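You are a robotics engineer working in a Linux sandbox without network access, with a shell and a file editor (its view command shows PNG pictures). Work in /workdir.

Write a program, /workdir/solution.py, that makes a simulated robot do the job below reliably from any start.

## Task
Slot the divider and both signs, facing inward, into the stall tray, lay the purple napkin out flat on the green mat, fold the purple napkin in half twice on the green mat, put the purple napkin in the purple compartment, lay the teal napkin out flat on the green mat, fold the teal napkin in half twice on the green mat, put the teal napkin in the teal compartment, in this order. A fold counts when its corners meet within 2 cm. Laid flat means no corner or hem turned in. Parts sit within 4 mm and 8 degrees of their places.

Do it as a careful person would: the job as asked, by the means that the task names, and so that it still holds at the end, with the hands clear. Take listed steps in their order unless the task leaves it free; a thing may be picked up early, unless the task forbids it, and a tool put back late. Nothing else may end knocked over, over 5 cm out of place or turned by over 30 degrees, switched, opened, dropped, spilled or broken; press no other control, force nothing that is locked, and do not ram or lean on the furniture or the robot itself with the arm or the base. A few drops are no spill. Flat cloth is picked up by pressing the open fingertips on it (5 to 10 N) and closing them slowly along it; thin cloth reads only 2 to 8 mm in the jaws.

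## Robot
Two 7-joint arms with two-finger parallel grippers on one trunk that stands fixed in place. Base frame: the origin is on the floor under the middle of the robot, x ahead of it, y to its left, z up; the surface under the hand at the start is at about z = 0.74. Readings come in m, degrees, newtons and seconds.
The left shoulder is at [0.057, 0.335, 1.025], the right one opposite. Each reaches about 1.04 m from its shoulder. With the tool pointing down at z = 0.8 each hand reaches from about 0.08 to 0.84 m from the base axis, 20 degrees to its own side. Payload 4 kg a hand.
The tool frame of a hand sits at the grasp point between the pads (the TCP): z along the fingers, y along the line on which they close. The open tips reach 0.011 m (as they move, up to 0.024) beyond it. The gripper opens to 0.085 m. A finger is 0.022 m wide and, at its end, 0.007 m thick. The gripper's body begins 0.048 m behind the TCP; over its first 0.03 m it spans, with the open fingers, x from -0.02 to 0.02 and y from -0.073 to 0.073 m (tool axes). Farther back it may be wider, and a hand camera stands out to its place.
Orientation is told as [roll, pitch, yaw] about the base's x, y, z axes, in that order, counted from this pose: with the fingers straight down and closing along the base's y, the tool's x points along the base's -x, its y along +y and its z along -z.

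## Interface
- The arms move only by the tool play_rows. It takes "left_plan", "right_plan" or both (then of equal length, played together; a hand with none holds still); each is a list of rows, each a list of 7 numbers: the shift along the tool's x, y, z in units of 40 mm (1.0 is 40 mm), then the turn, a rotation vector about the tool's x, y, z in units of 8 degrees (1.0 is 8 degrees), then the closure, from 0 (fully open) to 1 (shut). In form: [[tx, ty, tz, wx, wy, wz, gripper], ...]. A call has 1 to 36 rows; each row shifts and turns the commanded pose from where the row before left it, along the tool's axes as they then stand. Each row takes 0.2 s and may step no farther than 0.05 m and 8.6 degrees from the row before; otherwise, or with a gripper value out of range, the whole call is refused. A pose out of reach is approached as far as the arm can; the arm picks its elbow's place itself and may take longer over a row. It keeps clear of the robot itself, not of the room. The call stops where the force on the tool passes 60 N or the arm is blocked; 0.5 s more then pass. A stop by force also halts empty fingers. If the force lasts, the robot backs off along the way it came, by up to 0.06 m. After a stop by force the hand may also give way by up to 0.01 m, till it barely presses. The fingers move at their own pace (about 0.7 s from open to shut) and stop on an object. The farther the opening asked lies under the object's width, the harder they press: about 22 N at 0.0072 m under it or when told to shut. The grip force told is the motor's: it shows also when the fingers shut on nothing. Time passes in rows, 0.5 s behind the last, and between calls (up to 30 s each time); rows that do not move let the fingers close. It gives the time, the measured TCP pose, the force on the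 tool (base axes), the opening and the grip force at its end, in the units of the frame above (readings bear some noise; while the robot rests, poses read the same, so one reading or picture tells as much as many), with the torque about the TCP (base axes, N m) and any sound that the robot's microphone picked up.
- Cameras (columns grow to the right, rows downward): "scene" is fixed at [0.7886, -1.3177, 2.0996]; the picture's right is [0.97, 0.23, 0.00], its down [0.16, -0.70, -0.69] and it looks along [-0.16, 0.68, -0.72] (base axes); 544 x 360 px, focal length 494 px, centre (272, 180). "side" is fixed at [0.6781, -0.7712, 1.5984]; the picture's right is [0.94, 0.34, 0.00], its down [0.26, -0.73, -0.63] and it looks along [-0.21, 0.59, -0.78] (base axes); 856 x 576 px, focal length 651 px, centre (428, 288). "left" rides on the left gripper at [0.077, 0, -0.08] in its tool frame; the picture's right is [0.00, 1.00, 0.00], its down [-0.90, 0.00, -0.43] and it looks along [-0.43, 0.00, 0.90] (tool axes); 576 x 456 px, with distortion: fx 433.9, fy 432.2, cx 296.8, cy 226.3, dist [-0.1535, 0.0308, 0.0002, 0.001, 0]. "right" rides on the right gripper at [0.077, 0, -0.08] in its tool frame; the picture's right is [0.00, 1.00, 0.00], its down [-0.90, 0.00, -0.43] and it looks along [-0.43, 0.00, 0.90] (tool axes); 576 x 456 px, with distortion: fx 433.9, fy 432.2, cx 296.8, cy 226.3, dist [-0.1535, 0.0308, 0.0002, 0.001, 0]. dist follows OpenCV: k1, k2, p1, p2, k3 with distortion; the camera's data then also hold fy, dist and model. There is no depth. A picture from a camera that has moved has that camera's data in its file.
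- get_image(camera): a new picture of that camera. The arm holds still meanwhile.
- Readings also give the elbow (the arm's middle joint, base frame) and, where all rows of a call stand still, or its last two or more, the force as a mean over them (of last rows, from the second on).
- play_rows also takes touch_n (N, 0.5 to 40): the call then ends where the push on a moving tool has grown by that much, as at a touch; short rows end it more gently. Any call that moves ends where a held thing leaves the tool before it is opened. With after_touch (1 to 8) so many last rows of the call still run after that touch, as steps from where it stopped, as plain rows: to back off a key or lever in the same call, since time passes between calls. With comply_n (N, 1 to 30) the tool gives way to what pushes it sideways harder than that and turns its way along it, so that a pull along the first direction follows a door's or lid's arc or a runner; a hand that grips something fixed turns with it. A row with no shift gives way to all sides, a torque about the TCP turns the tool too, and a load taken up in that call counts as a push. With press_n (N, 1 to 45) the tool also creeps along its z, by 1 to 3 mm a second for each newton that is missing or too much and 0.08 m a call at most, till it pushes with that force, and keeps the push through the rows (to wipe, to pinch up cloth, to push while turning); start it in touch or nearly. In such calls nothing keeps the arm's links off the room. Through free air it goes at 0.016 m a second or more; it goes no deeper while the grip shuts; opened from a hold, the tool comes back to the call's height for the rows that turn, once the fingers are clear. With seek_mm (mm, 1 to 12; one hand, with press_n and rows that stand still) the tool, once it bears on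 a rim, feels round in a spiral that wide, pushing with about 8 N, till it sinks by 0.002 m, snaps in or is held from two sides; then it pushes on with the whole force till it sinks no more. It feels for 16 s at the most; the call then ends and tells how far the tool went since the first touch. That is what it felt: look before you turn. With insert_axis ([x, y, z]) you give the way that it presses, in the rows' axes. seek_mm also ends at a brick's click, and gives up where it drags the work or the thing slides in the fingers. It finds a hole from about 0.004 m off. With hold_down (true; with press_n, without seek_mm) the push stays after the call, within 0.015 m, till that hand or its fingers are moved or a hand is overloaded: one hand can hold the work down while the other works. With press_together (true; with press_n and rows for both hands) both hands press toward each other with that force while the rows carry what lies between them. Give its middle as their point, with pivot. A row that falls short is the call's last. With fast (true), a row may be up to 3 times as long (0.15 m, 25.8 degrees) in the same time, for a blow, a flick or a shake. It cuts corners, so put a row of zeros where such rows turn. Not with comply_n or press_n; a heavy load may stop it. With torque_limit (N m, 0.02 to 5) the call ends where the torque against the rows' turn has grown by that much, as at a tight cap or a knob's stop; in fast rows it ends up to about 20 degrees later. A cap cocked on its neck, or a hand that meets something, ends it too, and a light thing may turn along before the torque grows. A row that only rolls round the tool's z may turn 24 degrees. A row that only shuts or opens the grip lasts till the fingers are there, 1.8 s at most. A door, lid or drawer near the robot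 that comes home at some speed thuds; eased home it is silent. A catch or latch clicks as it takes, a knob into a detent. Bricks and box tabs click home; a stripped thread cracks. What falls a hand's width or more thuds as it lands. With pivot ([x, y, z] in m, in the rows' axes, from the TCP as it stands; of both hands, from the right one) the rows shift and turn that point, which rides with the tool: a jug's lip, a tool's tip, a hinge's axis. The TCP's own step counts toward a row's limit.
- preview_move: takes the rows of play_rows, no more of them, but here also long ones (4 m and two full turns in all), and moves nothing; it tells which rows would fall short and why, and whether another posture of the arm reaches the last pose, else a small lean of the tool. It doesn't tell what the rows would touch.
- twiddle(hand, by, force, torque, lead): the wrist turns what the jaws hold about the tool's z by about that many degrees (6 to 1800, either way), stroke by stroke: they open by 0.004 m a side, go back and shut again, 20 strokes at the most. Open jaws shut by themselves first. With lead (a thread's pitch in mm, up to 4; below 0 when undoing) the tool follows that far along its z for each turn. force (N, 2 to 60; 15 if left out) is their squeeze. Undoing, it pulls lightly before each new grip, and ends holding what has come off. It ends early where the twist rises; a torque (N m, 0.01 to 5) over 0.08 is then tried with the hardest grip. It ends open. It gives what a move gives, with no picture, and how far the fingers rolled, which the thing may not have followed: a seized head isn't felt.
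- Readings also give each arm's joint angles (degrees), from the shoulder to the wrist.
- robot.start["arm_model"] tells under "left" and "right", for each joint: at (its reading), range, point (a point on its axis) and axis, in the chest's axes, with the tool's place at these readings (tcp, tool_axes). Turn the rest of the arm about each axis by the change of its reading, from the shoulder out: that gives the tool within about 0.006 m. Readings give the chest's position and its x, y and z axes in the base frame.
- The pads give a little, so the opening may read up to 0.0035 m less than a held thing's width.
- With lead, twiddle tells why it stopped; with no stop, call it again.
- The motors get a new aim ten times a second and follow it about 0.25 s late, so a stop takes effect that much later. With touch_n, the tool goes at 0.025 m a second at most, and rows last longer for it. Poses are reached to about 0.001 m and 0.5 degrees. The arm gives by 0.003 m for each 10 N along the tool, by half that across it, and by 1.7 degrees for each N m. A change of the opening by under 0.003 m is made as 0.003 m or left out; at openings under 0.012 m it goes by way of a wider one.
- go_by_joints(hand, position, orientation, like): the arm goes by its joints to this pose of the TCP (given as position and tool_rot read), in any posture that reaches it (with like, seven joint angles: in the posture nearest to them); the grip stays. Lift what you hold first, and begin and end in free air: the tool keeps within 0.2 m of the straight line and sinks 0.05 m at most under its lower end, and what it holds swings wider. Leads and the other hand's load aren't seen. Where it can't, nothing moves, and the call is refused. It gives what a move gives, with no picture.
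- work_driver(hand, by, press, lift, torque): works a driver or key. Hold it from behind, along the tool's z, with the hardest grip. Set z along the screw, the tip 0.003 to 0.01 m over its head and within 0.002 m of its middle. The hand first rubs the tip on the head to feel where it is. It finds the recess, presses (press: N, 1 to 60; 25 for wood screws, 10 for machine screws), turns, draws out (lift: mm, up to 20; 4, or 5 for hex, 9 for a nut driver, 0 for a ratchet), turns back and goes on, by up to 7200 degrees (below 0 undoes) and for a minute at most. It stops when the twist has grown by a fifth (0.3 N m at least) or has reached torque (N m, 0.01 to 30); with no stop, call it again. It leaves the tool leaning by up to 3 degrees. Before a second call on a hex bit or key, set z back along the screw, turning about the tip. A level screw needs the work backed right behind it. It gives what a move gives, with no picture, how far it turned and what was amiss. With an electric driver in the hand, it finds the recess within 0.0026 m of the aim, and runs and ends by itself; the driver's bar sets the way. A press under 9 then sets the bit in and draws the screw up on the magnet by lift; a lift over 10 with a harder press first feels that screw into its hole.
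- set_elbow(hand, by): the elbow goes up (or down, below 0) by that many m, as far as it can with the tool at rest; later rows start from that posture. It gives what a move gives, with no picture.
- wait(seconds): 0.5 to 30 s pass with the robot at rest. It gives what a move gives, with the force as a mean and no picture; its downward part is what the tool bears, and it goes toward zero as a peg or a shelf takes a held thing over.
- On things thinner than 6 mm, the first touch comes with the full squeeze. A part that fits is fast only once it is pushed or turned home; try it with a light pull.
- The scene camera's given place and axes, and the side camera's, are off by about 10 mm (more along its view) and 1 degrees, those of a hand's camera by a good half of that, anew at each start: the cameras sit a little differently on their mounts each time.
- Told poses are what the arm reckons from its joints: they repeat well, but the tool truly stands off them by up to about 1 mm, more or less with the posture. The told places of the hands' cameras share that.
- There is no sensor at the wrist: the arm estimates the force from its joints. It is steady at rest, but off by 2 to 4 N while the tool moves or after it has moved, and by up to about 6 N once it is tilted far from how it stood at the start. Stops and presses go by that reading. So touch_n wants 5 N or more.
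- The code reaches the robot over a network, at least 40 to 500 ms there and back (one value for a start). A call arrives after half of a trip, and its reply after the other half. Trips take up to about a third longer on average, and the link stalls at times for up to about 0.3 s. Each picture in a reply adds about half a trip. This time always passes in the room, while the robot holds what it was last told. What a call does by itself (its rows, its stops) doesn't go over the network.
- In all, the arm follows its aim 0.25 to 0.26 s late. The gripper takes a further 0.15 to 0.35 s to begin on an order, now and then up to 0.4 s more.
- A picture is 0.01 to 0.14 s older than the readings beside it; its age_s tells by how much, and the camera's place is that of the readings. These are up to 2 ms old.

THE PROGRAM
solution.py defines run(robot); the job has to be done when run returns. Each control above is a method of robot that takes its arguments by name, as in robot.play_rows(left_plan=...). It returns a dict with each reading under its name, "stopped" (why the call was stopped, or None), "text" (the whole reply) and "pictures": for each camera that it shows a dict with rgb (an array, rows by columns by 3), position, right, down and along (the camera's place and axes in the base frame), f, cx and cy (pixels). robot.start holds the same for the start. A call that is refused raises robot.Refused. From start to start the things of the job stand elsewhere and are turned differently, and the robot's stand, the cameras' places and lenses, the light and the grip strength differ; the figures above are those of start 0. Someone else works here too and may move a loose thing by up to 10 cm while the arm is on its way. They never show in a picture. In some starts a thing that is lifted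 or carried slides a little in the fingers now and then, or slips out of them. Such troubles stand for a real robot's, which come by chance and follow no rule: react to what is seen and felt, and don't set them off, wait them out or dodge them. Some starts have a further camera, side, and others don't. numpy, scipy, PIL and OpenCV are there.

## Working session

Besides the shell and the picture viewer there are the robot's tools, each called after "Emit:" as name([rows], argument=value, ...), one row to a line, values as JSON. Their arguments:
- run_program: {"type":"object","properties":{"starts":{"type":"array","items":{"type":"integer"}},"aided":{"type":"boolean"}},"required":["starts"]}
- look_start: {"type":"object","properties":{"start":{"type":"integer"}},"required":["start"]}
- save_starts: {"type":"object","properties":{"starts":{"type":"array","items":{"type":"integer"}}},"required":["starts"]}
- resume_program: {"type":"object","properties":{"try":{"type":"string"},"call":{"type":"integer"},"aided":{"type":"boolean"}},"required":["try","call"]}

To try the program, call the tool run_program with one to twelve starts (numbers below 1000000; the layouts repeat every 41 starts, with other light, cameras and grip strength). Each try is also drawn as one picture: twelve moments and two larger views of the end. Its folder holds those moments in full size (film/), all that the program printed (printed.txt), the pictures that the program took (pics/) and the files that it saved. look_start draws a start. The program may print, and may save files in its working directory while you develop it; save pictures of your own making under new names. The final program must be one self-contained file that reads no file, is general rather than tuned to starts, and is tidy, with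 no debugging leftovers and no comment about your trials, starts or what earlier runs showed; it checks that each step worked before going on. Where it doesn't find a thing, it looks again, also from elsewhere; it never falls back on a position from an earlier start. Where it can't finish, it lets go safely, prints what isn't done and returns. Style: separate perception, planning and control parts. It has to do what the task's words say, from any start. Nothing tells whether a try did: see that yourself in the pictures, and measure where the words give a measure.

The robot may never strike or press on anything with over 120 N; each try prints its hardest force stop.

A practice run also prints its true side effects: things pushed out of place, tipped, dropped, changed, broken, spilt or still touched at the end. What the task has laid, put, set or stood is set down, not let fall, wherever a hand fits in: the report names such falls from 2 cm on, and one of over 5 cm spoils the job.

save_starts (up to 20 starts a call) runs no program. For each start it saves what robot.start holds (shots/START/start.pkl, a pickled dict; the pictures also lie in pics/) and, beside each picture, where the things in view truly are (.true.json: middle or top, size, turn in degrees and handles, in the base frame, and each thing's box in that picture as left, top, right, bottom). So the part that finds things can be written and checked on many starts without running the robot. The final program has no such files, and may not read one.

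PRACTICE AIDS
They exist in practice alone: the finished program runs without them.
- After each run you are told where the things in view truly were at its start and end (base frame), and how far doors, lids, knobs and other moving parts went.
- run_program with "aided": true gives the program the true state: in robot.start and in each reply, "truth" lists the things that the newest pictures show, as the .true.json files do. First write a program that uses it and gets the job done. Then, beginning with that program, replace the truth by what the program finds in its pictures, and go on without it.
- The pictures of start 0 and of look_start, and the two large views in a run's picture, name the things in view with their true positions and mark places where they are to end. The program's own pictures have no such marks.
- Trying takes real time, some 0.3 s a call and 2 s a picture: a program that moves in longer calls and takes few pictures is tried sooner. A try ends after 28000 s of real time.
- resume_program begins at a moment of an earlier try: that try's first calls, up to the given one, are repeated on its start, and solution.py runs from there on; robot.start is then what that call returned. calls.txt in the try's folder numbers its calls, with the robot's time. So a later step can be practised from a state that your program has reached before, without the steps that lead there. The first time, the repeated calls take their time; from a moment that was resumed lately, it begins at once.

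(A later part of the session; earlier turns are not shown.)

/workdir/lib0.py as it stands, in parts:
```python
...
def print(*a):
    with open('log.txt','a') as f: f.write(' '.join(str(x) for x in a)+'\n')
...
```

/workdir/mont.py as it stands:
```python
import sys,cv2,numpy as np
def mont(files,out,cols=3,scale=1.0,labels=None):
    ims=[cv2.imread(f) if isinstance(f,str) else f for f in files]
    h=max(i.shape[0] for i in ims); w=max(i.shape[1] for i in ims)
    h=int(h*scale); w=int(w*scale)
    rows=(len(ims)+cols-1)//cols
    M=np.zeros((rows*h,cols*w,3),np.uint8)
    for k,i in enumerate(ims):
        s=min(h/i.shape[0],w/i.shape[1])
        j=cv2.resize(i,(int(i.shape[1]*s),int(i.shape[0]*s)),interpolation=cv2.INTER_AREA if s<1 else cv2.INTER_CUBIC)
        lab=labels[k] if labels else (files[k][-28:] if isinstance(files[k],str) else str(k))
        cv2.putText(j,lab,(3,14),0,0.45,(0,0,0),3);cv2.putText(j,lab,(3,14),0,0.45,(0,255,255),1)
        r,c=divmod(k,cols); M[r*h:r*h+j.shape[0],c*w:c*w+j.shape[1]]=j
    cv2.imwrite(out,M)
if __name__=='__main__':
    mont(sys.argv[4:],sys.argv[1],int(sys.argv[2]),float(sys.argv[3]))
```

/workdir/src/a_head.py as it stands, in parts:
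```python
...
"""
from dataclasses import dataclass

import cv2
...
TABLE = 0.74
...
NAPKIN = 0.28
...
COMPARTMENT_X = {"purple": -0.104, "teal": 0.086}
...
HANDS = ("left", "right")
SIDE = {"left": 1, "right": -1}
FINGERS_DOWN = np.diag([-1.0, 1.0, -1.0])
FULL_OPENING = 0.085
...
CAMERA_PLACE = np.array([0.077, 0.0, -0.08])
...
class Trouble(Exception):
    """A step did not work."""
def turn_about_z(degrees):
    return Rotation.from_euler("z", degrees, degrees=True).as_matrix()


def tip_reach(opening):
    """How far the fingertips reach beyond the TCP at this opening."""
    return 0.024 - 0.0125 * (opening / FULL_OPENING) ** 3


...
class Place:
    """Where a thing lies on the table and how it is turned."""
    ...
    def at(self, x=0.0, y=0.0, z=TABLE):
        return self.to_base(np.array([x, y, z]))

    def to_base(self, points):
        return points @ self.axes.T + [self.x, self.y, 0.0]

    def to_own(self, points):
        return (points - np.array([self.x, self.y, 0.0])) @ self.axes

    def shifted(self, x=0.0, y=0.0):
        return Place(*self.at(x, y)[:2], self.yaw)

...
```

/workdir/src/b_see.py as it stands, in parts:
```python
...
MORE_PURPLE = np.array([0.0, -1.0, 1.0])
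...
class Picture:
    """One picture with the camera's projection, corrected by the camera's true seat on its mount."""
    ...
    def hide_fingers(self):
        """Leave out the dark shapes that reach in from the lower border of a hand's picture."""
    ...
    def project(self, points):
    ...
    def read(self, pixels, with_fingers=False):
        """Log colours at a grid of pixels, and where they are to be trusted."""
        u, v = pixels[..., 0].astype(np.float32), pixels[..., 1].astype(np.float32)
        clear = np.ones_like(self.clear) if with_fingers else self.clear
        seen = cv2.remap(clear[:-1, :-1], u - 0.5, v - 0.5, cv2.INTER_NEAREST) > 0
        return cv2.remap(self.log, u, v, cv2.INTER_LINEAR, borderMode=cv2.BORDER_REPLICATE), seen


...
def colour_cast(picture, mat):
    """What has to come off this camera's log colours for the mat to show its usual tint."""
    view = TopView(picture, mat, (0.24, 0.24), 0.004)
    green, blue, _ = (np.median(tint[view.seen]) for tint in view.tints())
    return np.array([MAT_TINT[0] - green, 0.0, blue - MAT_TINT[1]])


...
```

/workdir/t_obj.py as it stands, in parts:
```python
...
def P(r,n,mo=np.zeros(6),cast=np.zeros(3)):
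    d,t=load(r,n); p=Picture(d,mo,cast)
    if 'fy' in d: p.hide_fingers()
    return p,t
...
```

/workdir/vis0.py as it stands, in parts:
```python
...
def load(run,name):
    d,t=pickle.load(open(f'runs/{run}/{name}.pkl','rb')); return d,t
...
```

```bash
cd /workdir; python - <<'E'
from mont import mont
import glob
fs=[]
for s in (0,2,5,34):
    fs+=[f'runs/021_start{s}/{n}.png' for n in ('p1e','p2e','p_33','t2e')]
import os
mont([f for f in fs if os.path.exists(f)],'v/a.png',4,0.65)
E
for s in 0 2 5 34; do grep "FOLD\|FINAL" runs/021_start$s/log.txt; done
```

```text
FOLD1 (0,140,1) (0,-140,1) (0,-140,0) (1,140,0) top 10 0.5 MAX [1 2]
FOLD2 (-1,0,1) (0,-8,0) (1,4,1) (0,2,1) top 23 0.25 MAX 13
FINAL (-3,-2,7) (1,-5,5) (-3,4,6) (5,3,6) top 29 0.23 MAX 10
FOLD1 (8,138,1) (8,-138,1) (-12,-140,0) (-4,139,0) top 13 0.46 MAX [13 21]
FOLD2 (2,0,9) (9,-4,0) (-9,-2,12) (-3,6,8) top 23 0.2 MAX 22
FINAL (-2,-6,10) (-2,-7,7) (-6,1,10) (10,12,9) top 36 0.16 MAX 23
FOLD1 (-3,138,1) (0,-141,0) (-3,-138,0) (7,141,0) top 11 0.48 MAX [ 4 11]
FOLD2 (-7,0,1) (4,1,0) (-2,-4,1) (5,4,1) top 17 0.24 MAX 13
FINAL (-10,-9,6) (-3,-6,5) (-2,3,6) (15,11,8) top 35 0.19 MAX 33
FOLD1 (-1,139,4) (-1,-140,1) (0,-139,0) (2,139,4) top 9 0.52 MAX [1 4]
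FOLD2 (-4,0,5) (1,-4,0) (1,1,1) (1,3,5) top 22 0.26 MAX 8
FINAL (-5,-1,10) (3,-1,5) (-1,-1,5) (2,3,11) top 28 0.23 MAX 10
FOLD1 (2,141,1) (2,-138,1) (-1,-141,0) (-2,138,0) top 12 0.48 MAX [5 5]
FOLD2 (3,0,1) (2,-5,0) (-6,3,1) (1,0,1) top 24 0.23 MAX 12
FINAL (1,-2,7) (5,0,5) (-6,4,6) (0,-1,6) top 37 0.19 MAX 13
FOLD1 (0,139,1) (3,-140,1) (-2,-139,0) (0,140,0) top 7 0.52 MAX [1 6]
FOLD2 (-2,-2,2) (3,-2,0) (-1,0,1) (1,3,1) top 22 0.25 MAX 7
FINAL (-29,-31,20) (13,9,5) (11,16,6) (4,5,7) top 39 0.2 MAX 64
FOLD1 (-2,138,0) (-2,-139,1) (-2,-139,0) (7,139,0) top 18 0.45 MAX [ 1 10]
FOLD2 (-7,0,1) (1,-2,0) (-1,-1,1) (7,4,1) top 22 0.24 MAX 15
FINAL (-8,-3,6) (2,-3,5) (-2,0,6) (8,6,6) top 28 0.21 MAX 19
FOLD1 (-2,139,0) (-4,-140,1) (0,-138,0) (8,138,0) top 9 0.48 MAX [ 4 11]
FOLD2 (-6,0,1) (-2,-2,0) (-1,-3,1) (9,4,1) top 17 0.24 MAX 15
FINAL (-1,0,6) (-8,-10,5) (-2,1,6) (12,8,6) top 31 0.19 MAX 28
```

View /workdir/v/a.png

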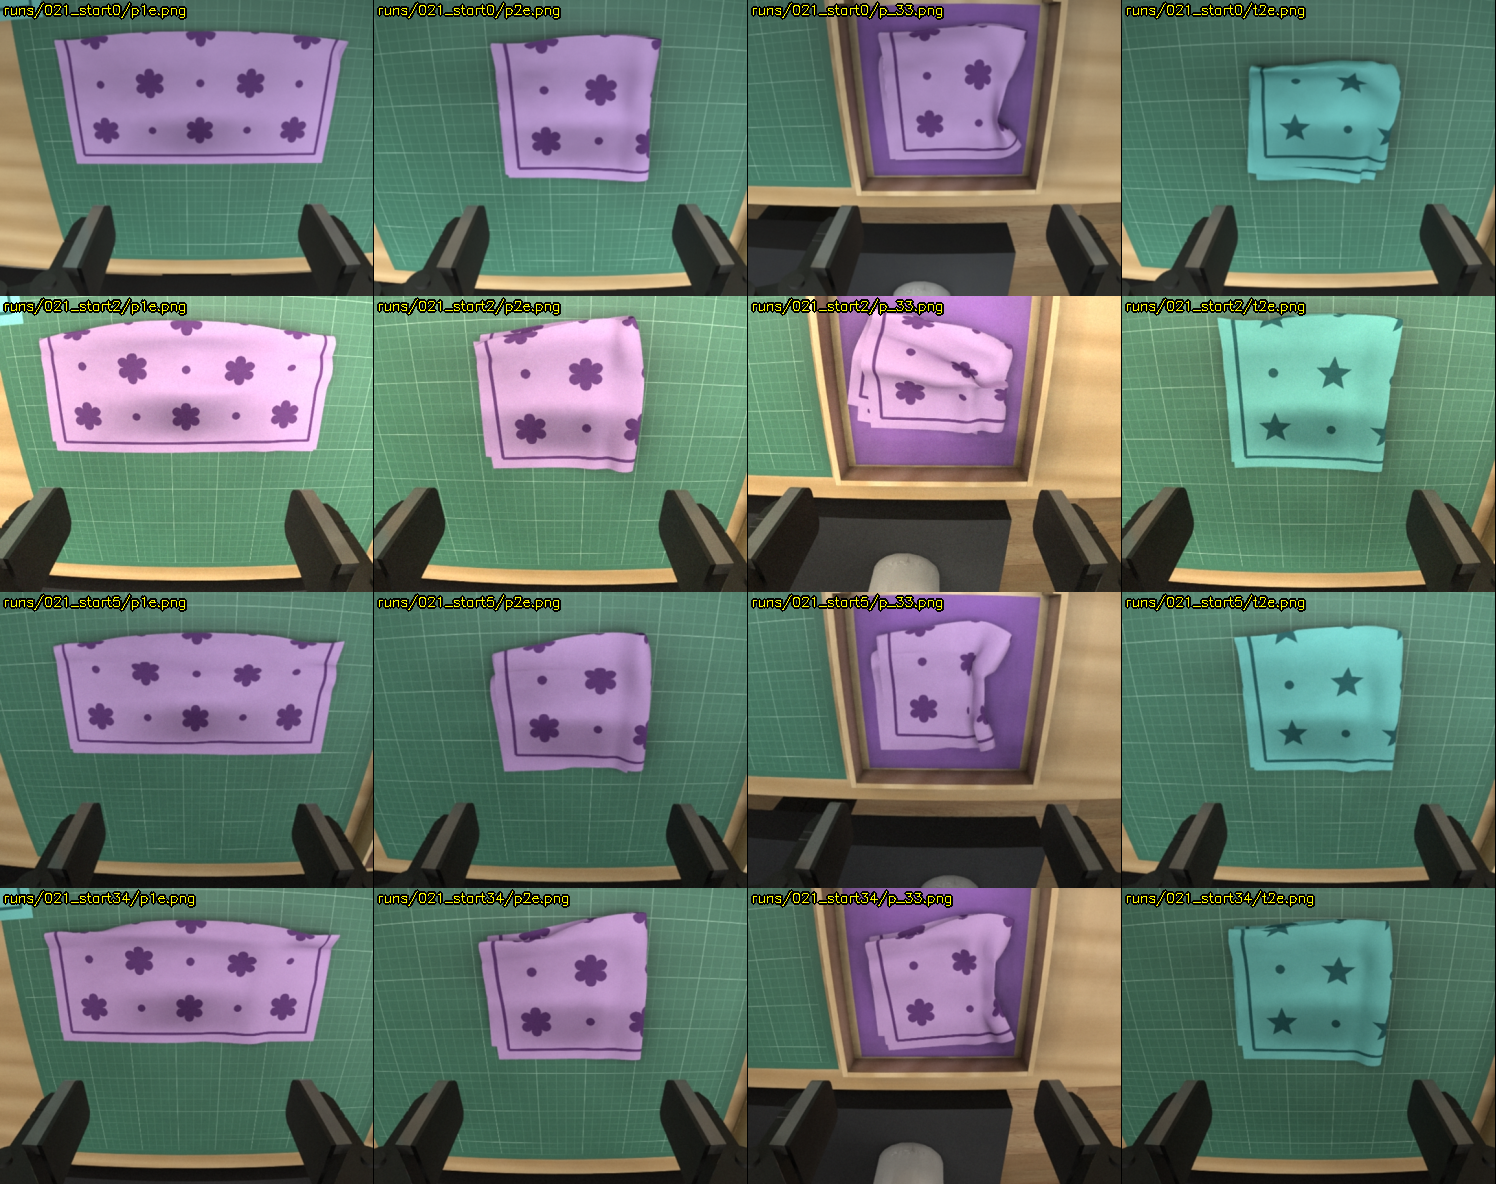

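```bash
cd /workdir
cat > src/c_plan.py <<'E'

# ======================================================================================
# Planning
# ======================================================================================

UPRIGHT = np.zeros(3)
SHOULDERS = {hand: np.array([0.06, 0.335 * SIDE[hand], 1.025]) for hand in HANDS}
WRIST_BEHIND_TCP = 0.31
ARM_LENGTH = 0.72
TRAVEL_HEIGHT = 0.87


def tool_axes(yaw, lean):
    return Rotation.from_rotvec(np.cross(Z, lean), degrees=True).as_matrix() @ turn_about_z(yaw) @ FINGERS_DOWN


@dataclass(frozen=True)
class Pose:
    """A hand's state. The wrist leans toward `lean`, by as many degrees as that vector is long."""
    point: np.ndarray
    yaw: float
    lean: np.ndarray
    opening: float

    @staticmethod
    def placing(in_tool, at, yaw, lean=UPRIGHT, opening=FULL_OPENING):
        """The pose that brings a point of the tool frame to a place."""
        return Pose(at - tool_axes(yaw, lean) @ in_tool, yaw, lean, opening)

    @staticmethod
    def tips_at(at, yaw, lean=UPRIGHT, opening=FULL_OPENING):
        return Pose.placing(tip_reach(opening) * Z, at, yaw, lean, opening)

    @staticmethod
    def from_axes(point, axes, opening):
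        up = -axes[:, 2]
        lean = up * [1, 1, 0] / max(np.hypot(*up[:2]), 1e-9) * np.degrees(np.arccos(min(up[2], 1.0)))
        turn = axes.T @ tool_axes(0.0, lean)
        return Pose(point, float(np.degrees(np.arctan2(turn[1, 0], turn[0, 0])) % 360), lean, opening)

    @property
    def axes(self):
        return tool_axes(self.yaw, self.lean)

    @property
    def tips(self):
        return self.point + self.axes[:, 2] * tip_reach(self.opening)

    def moved(self, shift):
        return replace(self, point=self.point + shift)

    def raised_to(self, z):
        return self.moved(Z * max(0.0, z - self.point[2]))

    def opened(self, opening):
        return replace(self, opening=opening)

    def toward(self, other, share):
        return Pose(*(a + (b - a) * share for a, b in
                      ((self.point, other.point), (self.yaw, other.yaw), (self.lean, other.lean))), other.opening)


def in_reach(hand, pose):
    return np.linalg.norm(pose.point - WRIST_BEHIND_TCP * pose.axes[:, 2] - SHOULDERS[hand]) <= ARM_LENGTH


def rest_pose(hand, mat):
    """Out of the other hand's way and of the scene camera's view."""
    y = max(mat.y, 0.05) + 0.41 if hand == "left" else min(mat.y, 0.0) - 0.5
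    return Pose(np.array([0.36, y, 1.05]), 270.0 if hand == "left" else 180.0, UPRIGHT, FULL_OPENING)


def elbow_up_posture(hand, pose):
    """Rough joint angles that leave the wrist free to turn either way."""
    offset = pose.point - SHOULDERS[hand]
    bearing = np.degrees(np.arctan2(offset[1], offset[0]))
    return [-SIDE[hand] * bearing, 15.0, 0.0, 92.0, 0.0, 73.0, -SIDE[hand] * (pose.yaw - 180 - bearing)]


def view_pose(hand, target, distance, yaw, opening=FULL_OPENING):
    """Puts the target in the middle of the part of the picture that the fingers leave free."""
    spot = CAMERA_PLACE + distance * np.array([-0.31, 0.0, 0.95])
    homeward = (SHOULDERS[hand] - target) * [1, 1, 0]
    for angle in range(0, 45, 4):
        pose = Pose.placing(spot, target, yaw, angle * homeward / np.linalg.norm(homeward), opening)
        if in_reach(hand, pose):
            return pose
    raise Trouble(f"the {hand} hand cannot look that far")


# ---- The divider and the signs -------------------------------------------------------

PART_YAW = {"left": 90.0, "right": 270.0}
PART_OPENING = 0.024
GRIP_DEPTH = 0.02


@dataclass(frozen=True)
class Grip:
    """A hold on an upright part's upper edge. The wrist leans in the part's plane, toward its own y."""
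    part: Part
    hand: str
    lean: float
    slid: float = 0.0

    def pose(self, place, foot, tilt=0.0, opening=0.0):
        """The pose for the part's foot at this point of the place's frame, its +y end lowered by `tilt`."""
        drop = self.part.size[2] - GRIP_DEPTH + self.slid
        in_tool = tip_reach(0.0) * Z - tool_axes(PART_YAW[self.hand], self.lean * Y).T @ (drop * Z)
        return Pose.placing(in_tool, place.at(*foot), place.yaw + PART_YAW[self.hand],
                            (self.lean + tilt) * place.axes[:, 1], opening)


def choose_grip(part, block, tray):
    """The most upright grip with which one hand reaches both the part's stand and its seat."""
    for angle in range(0, 45, 4):
        for hand in ("right", "left"):
            grip = Grip(part, hand, angle * SIDE[hand])
            ends = (grip.pose(block, part.stand), grip.pose(tray, part.seat))
            if all(in_reach(hand, pose.moved(0.06 * Z)) for pose in ends):
                return grip
    raise Trouble(f"no hand reaches both the {part.name} and its seat")


# ---- The napkins ---------------------------------------------------------------------

DRAG_INSET = 0.01
DRAG_LEAN = 4.0
PINCH_SPREAD = 0.118
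CLOTH_RELEASE = 0.014


@dataclass(frozen=True)
class Drag:
    """Open fingertips pressed on a napkin just inside its leading hem, and where they take it."""
    start: Pose
    end: Pose


def fold_place(mat):
    """Where a napkin is laid out: on the mat, as near as may be to the middle between the shoulders."""
    return mat.shifted(-0.01, -np.clip(mat.y, -0.05, 0.05))


def next_drag(napkin, goal):
    """The next straight pull toward the goal, first into its lane and then along it; None once there."""
    x, y, _ = goal.to_own(napkin.at())
    if abs(x) < 0.014 and abs(y) < 0.02 and abs(napkin.yaw - goal.yaw) < 4:
        return None
    if abs(x) > max(0.014, min(0.045, 0.3 * abs(y))):
        lead, yaw = -np.sign(x) * X, 180.0
        end = goal.shifted(np.sign(x) * min(0.022, 0.1 * abs(y)), y)
    else:
        lead, yaw, end = (-Y if y > 0 else Y), 270.0, goal
    poses = (Pose.tips_at(place.at(*lead[:2] * (NAPKIN / 2 - DRAG_INSET)), place.yaw + yaw, -DRAG_LEAN * place.axes @ lead)
             for place in (napkin, end))
    return Drag(*poses)


def hanging_length(opening):
    """How far half a napkin hangs below fingertips that have gathered this much of it."""
    return NAPKIN / 2 - opening / 2 + 0.006


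def fold_path(pinch, offset, start, way, yaw, lean):
    """From a pinch on the middle line: lift till both halves hang, then lay them down by trailing their hems.

    `offset` is this hand's place along the crease; the ramp begins over `start` and runs along `way`.
    """
    length = hanging_length(pinch.opening)

    def pose(along, height, angle=lean, opening=0.0):
        return Pose.tips_at(start + offset + along * way + height * Z, yaw, angle * way, opening)

    lift = [pinch.opened(0.0).moved(Z * (TABLE + length + 0.046 - pinch.point[2]))]
    over = [pose(0.0, length + 0.022)] * 3
    ramp = [pose(0.0, length + 0.008), pose(0.13, length - 0.04), pose(0.24, 0.008)]
    leave = [pose(0.24, 0.008, opening=CLOTH_RELEASE), pose(0.265, 0.012, opening=CLOTH_RELEASE)]
    rise = [pose(0.27, 0.04, lean / 2, CLOTH_RELEASE), pose(0.265, 0.13, 0.0, CLOTH_RELEASE)]
    return lift, over, ramp, leave, rise


def stow_path(pinch, tray, colour):
    """From a pinch by the second crease: lift, come in over the compartment's near wall and lay the packet down."""
    def pose(y, height, opening=0.0):
        return Pose.tips_at(tray.at(COMPARTMENT_X[colour] - 0.002, y, TABLE + height), tray.yaw + 180,
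                            -25 * tray.axes[:, 1], opening)

    lift = [pinch.opened(0.0).moved(Z * (TABLE + 0.174 - pinch.point[2]))]
    over = [pose(0.14, 0.13)]
    ramp = [pose(0.07, 0.115), pose(0.02, 0.06), pose(-0.031, 0.04), pose(-0.046, 0.014)]
    down = pose(-0.046, 0.014, CLOTH_RELEASE)
    return lift, over, ramp, [down, down.moved(-0.045 * down.axes[:, 2])]
E
cat > src/d_control.py <<'E'

# ======================================================================================
# Control
# ======================================================================================

ROWS_PER_CALL = 36
SHIFT_UNIT = 0.04
TURN_UNIT = 8.0
BUMP_FORCE = 25.0
EMPTY_WIDTH = 0.0012


class Dropped(Trouble):
    """What a hand carried is no longer between its fingers."""


class Arms:
    """Moves the hands through poses and keeps the latest readings."""

    def __init__(self, robot):
        self.robot, self.readings = robot, robot.start
        self.openings = {hand: min(self.width(hand), FULL_OPENING) for hand in HANDS}

    def pose(self, hand):
        axes = Rotation.from_euler("xyz", self.readings[f"{hand}_tool_rot"], degrees=True).as_matrix() @ FINGERS_DOWN
        return Pose.from_axes(np.array(self.readings[f"{hand}_position"]), axes, self.openings[hand])

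    def width(self, hand):
        return self.readings[f"{hand}_grip_width"]

    def force(self, hand):
        return float(np.linalg.norm(self.readings[f"{hand}_wrist_force"]))

    def holds(self, hand):
        return self.openings[hand] == 0.0 and self.width(hand) > EMPTY_WIDTH

    def reset_posture(self, hand, pose):
        like = elbow_up_posture(hand, pose)
        for _ in range(2):
            self.readings = self.robot.go_by_joints(
                hand=hand, position=pose.point.tolist(), orientation=[0.0, 0.0, (pose.yaw + 180) % 360 - 180],
                like=[float(angle) for angle in like])
            if np.abs(np.array(self.readings[f"{hand}_joint angles"]) - like).max() < 45:
                return

    def move(self, paths, step=0.04, **options):
        """Take hands through their lists of poses, in step with each other. Tells whether a touch ended it."""
        hands = list(paths)
        steps = self._in_steps(paths, step)
        for _ in range(len(steps) + 3):
            self._play(hands, steps[:ROWS_PER_CALL], options)
            played = min(len(steps), ROWS_PER_CALL)
            if self.readings["stopped"]:
                if "touch_n" in options or "seek_mm" in options:
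                    return True
                if max(map(self.force, hands)) > BUMP_FORCE + options.get("press_n", 0):
                    raise Trouble("a hand has run into something")
                played = self._nearest_step(hands, steps[:played]) + 1
            steps = steps[played:]
            if not steps:
                break
        for hand in hands:
            miss = self.pose(hand).point - paths[hand][-1].point
            if np.linalg.norm(miss[:2] if "press_n" in options else miss) > 0.015:
                raise Trouble(f"the {hand} hand does not get to where it is sent")
        return False

    def go(self, hand, *poses, **options):
        return self.move({hand: list(poses)}, **options)

    def travel(self, targets, height=TRAVEL_HEIGHT):
        """Go to poses by way of a height at which the fingers clear all that stands on the table."""
        paths = {}
        for hand, pose in targets.items():
            paths[hand] = [self.pose(hand).raised_to(height), pose.raised_to(height), pose]
        self.move(paths)

    def stay(self, hands, rows=1, opening=None, **options):
        paths = {hand: [self.pose(hand).opened(self.openings[hand] if opening is None else opening)] * rows
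                 for hand in hands}
        return self.move(paths, **options)

    def shift(self, hands, shift, **options):
        return self.move({hand: [self.pose(hand).moved(shift)] for hand in hands}, **options)

    def press_on_table(self, poses, force):
        """From a little above, set the fingertips down at these poses and press."""
        self.move({hand: [pose.moved(height * Z) for height in (0.03, 0.018, 0.008, 0.004)] for hand, pose in poses.items()})
        self.stay(poses, 5, press_n=force)

    def pinch(self, hands, force, pace):
        """Shut the pressed fingertips along the cloth, by `pace` in each row."""
        openings = list(np.arange(self.openings[hands[0]] - pace, 0.003, -pace)) + [0.0] * 4
        self.move({hand: [self.pose(hand)] * 2 + [self.pose(hand).opened(w) for w in openings] for hand in hands},
                  press_n=force)

    def drag(self, hand, end, force):
        """Slide the pressed fingertips over the table to this pose."""
        here = self.pose(hand)
        self.go(hand, *[here] * 3, end.moved(Z * (here.point[2] - end.point[2])), step=0.012, press_n=force)

    def _in_steps(self, paths, step):
        steps, before = [], [self.pose(hand) for hand in paths]
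        for poses in zip(*paths.values()):
            count = max(max(np.linalg.norm(b.point - a.point) / step,
                            (abs(b.yaw - a.yaw) + np.linalg.norm(b.lean - a.lean)) / TURN_UNIT)
                        for a, b in zip(before, poses))
            count = max(1, int(np.ceil(count)))
            steps += [[a.toward(b, (i + 1) / count) for a, b in zip(before, poses)] for i in range(count)]
            before = poses
        return steps

    def _play(self, hands, steps, options):
        plans = {}
        for hand, poses in zip(hands, zip(*steps)):
            before, rows = self.pose(hand), []
            for pose in poses:
                shift = before.axes.T @ (pose.point - before.point) / SHIFT_UNIT
                turn = Rotation.from_matrix(before.axes.T @ pose.axes).as_rotvec(degrees=True) / TURN_UNIT
                rows.append([float(v) for v in (*shift, *turn, 1 - pose.opening / FULL_OPENING)])
                before = pose
            plans[f"{hand}_plan"] = rows
            self.openings[hand] = before.opening
        self.readings = self.robot.play_rows(**plans, **options)

    def _nearest_step(self, hands, steps):
        """Where in its steps a call was cut short."""
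        gaps = [sum(np.linalg.norm(pose.point - self.pose(hand).point) + abs(pose.opening - self.width(hand))
                    + np.linalg.norm(pose.axes - self.pose(hand).axes) * 0.1
                    for hand, pose in zip(hands, poses)) for poses in steps]
        return int(np.argmin(gaps))


class Cameras:
    """Takes pictures and applies what has been learnt about each camera."""

    def __init__(self, robot):
        self.robot = robot
        self.fixed = [name for name in ("scene", "side") if name in robot.start["pictures"]]
        self.mounts, self.casts = {}, {}

    def picture(self, name):
        data = self.robot.get_image(camera=name)["pictures"][name]
        picture = Picture(data, self.mounts.get(name, np.zeros(6)), self.casts.get(name, np.zeros(3)))
        if name in HANDS:
            picture.hide_fingers()
        return picture
E
python - <<'E'
import re
p='/workdir/src/a_head.py'; s=open(p).read()
s=s.replace("from dataclasses import dataclass\n","from dataclasses import dataclass, replace\n")
open(p,'w').write(s)
E
python - <<'E'
exec(open('/workdir/src/a_head.py').read()+open('/workdir/src/b_see.py').read()+open('/workdir/src/c_plan.py').read())
import pickle
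for yaw,lean in((270,[3,-20,0]),(35,[60,10,0]),(180,[0,0,0])):
    p=Pose(np.zeros(3),yaw,np.array(lean,float),0); print(Pose.from_axes(p.point,p.axes,0))
st=pickle.load(open('/workdir/shots/0/start.pkl','rb'))
print([st['arm_model'][h]['axis'][0] for h in HANDS])
print(elbow_up_posture('left',Pose(np.array([.45,.315,1.05]),270,UPRIGHT,0)),elbow_up_posture('right',Pose(np.array([.45,-.085,1.0]),90,UPRIGHT,0)))
print(tip_reach(.085),tip_reach(.057),tip_reach(.03))
E
```

```text
Pose(point=array([0., 0., 0.]), yaw=270.0, lean=array([  3., -20.,   0.]), opening=0)
Pose(point=array([0., 0., 0.]), yaw=35.0, lean=array([60., 10.,  0.]), opening=0)
Pose(point=array([0., 0., 0.]), yaw=180.0, lean=array([-0., -0.,  0.]), opening=0)
[[0.0, 0.0, -1.0], [0.0, 0.0, 1.0]]
[np.float64(2.9356734464211756), 15.0, 0.0, 92.0, 0.0, 73.0, np.float64(-92.93567344642118)] [np.float64(32.66091272167381), 15.0, 0.0, 92.0, 0.0, 73.0, np.float64(-122.66091272167381)]
0.0115 0.020230551597801752 0.023450437614492163
```

```bash
cd /workdir; cat > t_face.py <<'E'
from t_obj import *
from mont import mont
cal=pickle.load(open('v/cal022.pkl','rb'))
ims=[]
for s in (0,1,2,4,5,8):
    r=f'022_start{s}'; mo,m=cal[s,'r']; cast=colour_cast(P(r,'kr1',mo)[0],Place(*m))
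    try: p,T=P(r,'j1f',mo,cast)
    except Exception: continue
    for t in [x for x in T if x['name']=='stall sign'][:2]:
        pl=Place(*t['centre'][:2],t['yaw']+90)
        z,y=np.meshgrid(np.arange(0.07,-0.005,-0.00025),np.arange(0.045,-0.045,-0.00025),indexing='ij')
        pts=pl.to_base(np.stack([np.full_like(z,-0.001),y,z+0.746],-1)); log,seen=p.read(p.project(pts))
        m_=(log@MORE_PURPLE>0.35)
        print(s,y[m_].mean()*1000,z[m_].mean()*1000,m_.sum()*0.0625,np.percentile(log[m_]@MORE_PURPLE,50),np.ptp(y[m_])*1000)
        im=np.clip(np.exp(log)-15,0,255).astype(np.uint8)[...,::-1].copy(); im[::40]//=2; im[:,20::40]//=2; ims.append(im)
mont(ims,'v/a.png',4,1)
E
python t_face.py
```

```text
0 0.6077721837633322 41.51982378854623 198.625 0.5367828607559204 21.250000000000018
0 -0.9833483348335259 41.902340234023384 208.3125 0.562736988067627 21.500000000000018
1 1.2206313049137245 41.99780344939796 192.0625 0.5030882358551025 21.000000000000018
1 1.34483758700692 42.83548433874709 215.5 0.5683350563049316 21.750000000000018
2 1.5909423470880488 40.869476148668404 213.5625 0.540062427520752 21.750000000000018
2 0.44780372532661983 39.00764525993882 224.8125 0.5722470283508301 22.00000000000002
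4 -0.2973497636732357 43.03916272788655 185.125 0.51712965965271 20.250000000000018
4 -0.9253072801765317 42.736842105263136 198.3125 0.5480296611785889 21.000000000000018
5 0.8328369905955704 46.177194357366766 199.375 0.5406863689422607 21.250000000000018
5 0.42963848222284495 47.331565581117395 209.1875 0.5745837688446045 21.250000000000018
8 -0.9559215790877992 43.63383568951719 234.3125 0.5360114574432373 22.50000000000002
8 -1.1998763906057286 43.94814585908528 252.8125 0.5961284637451172 22.50000000000002
```

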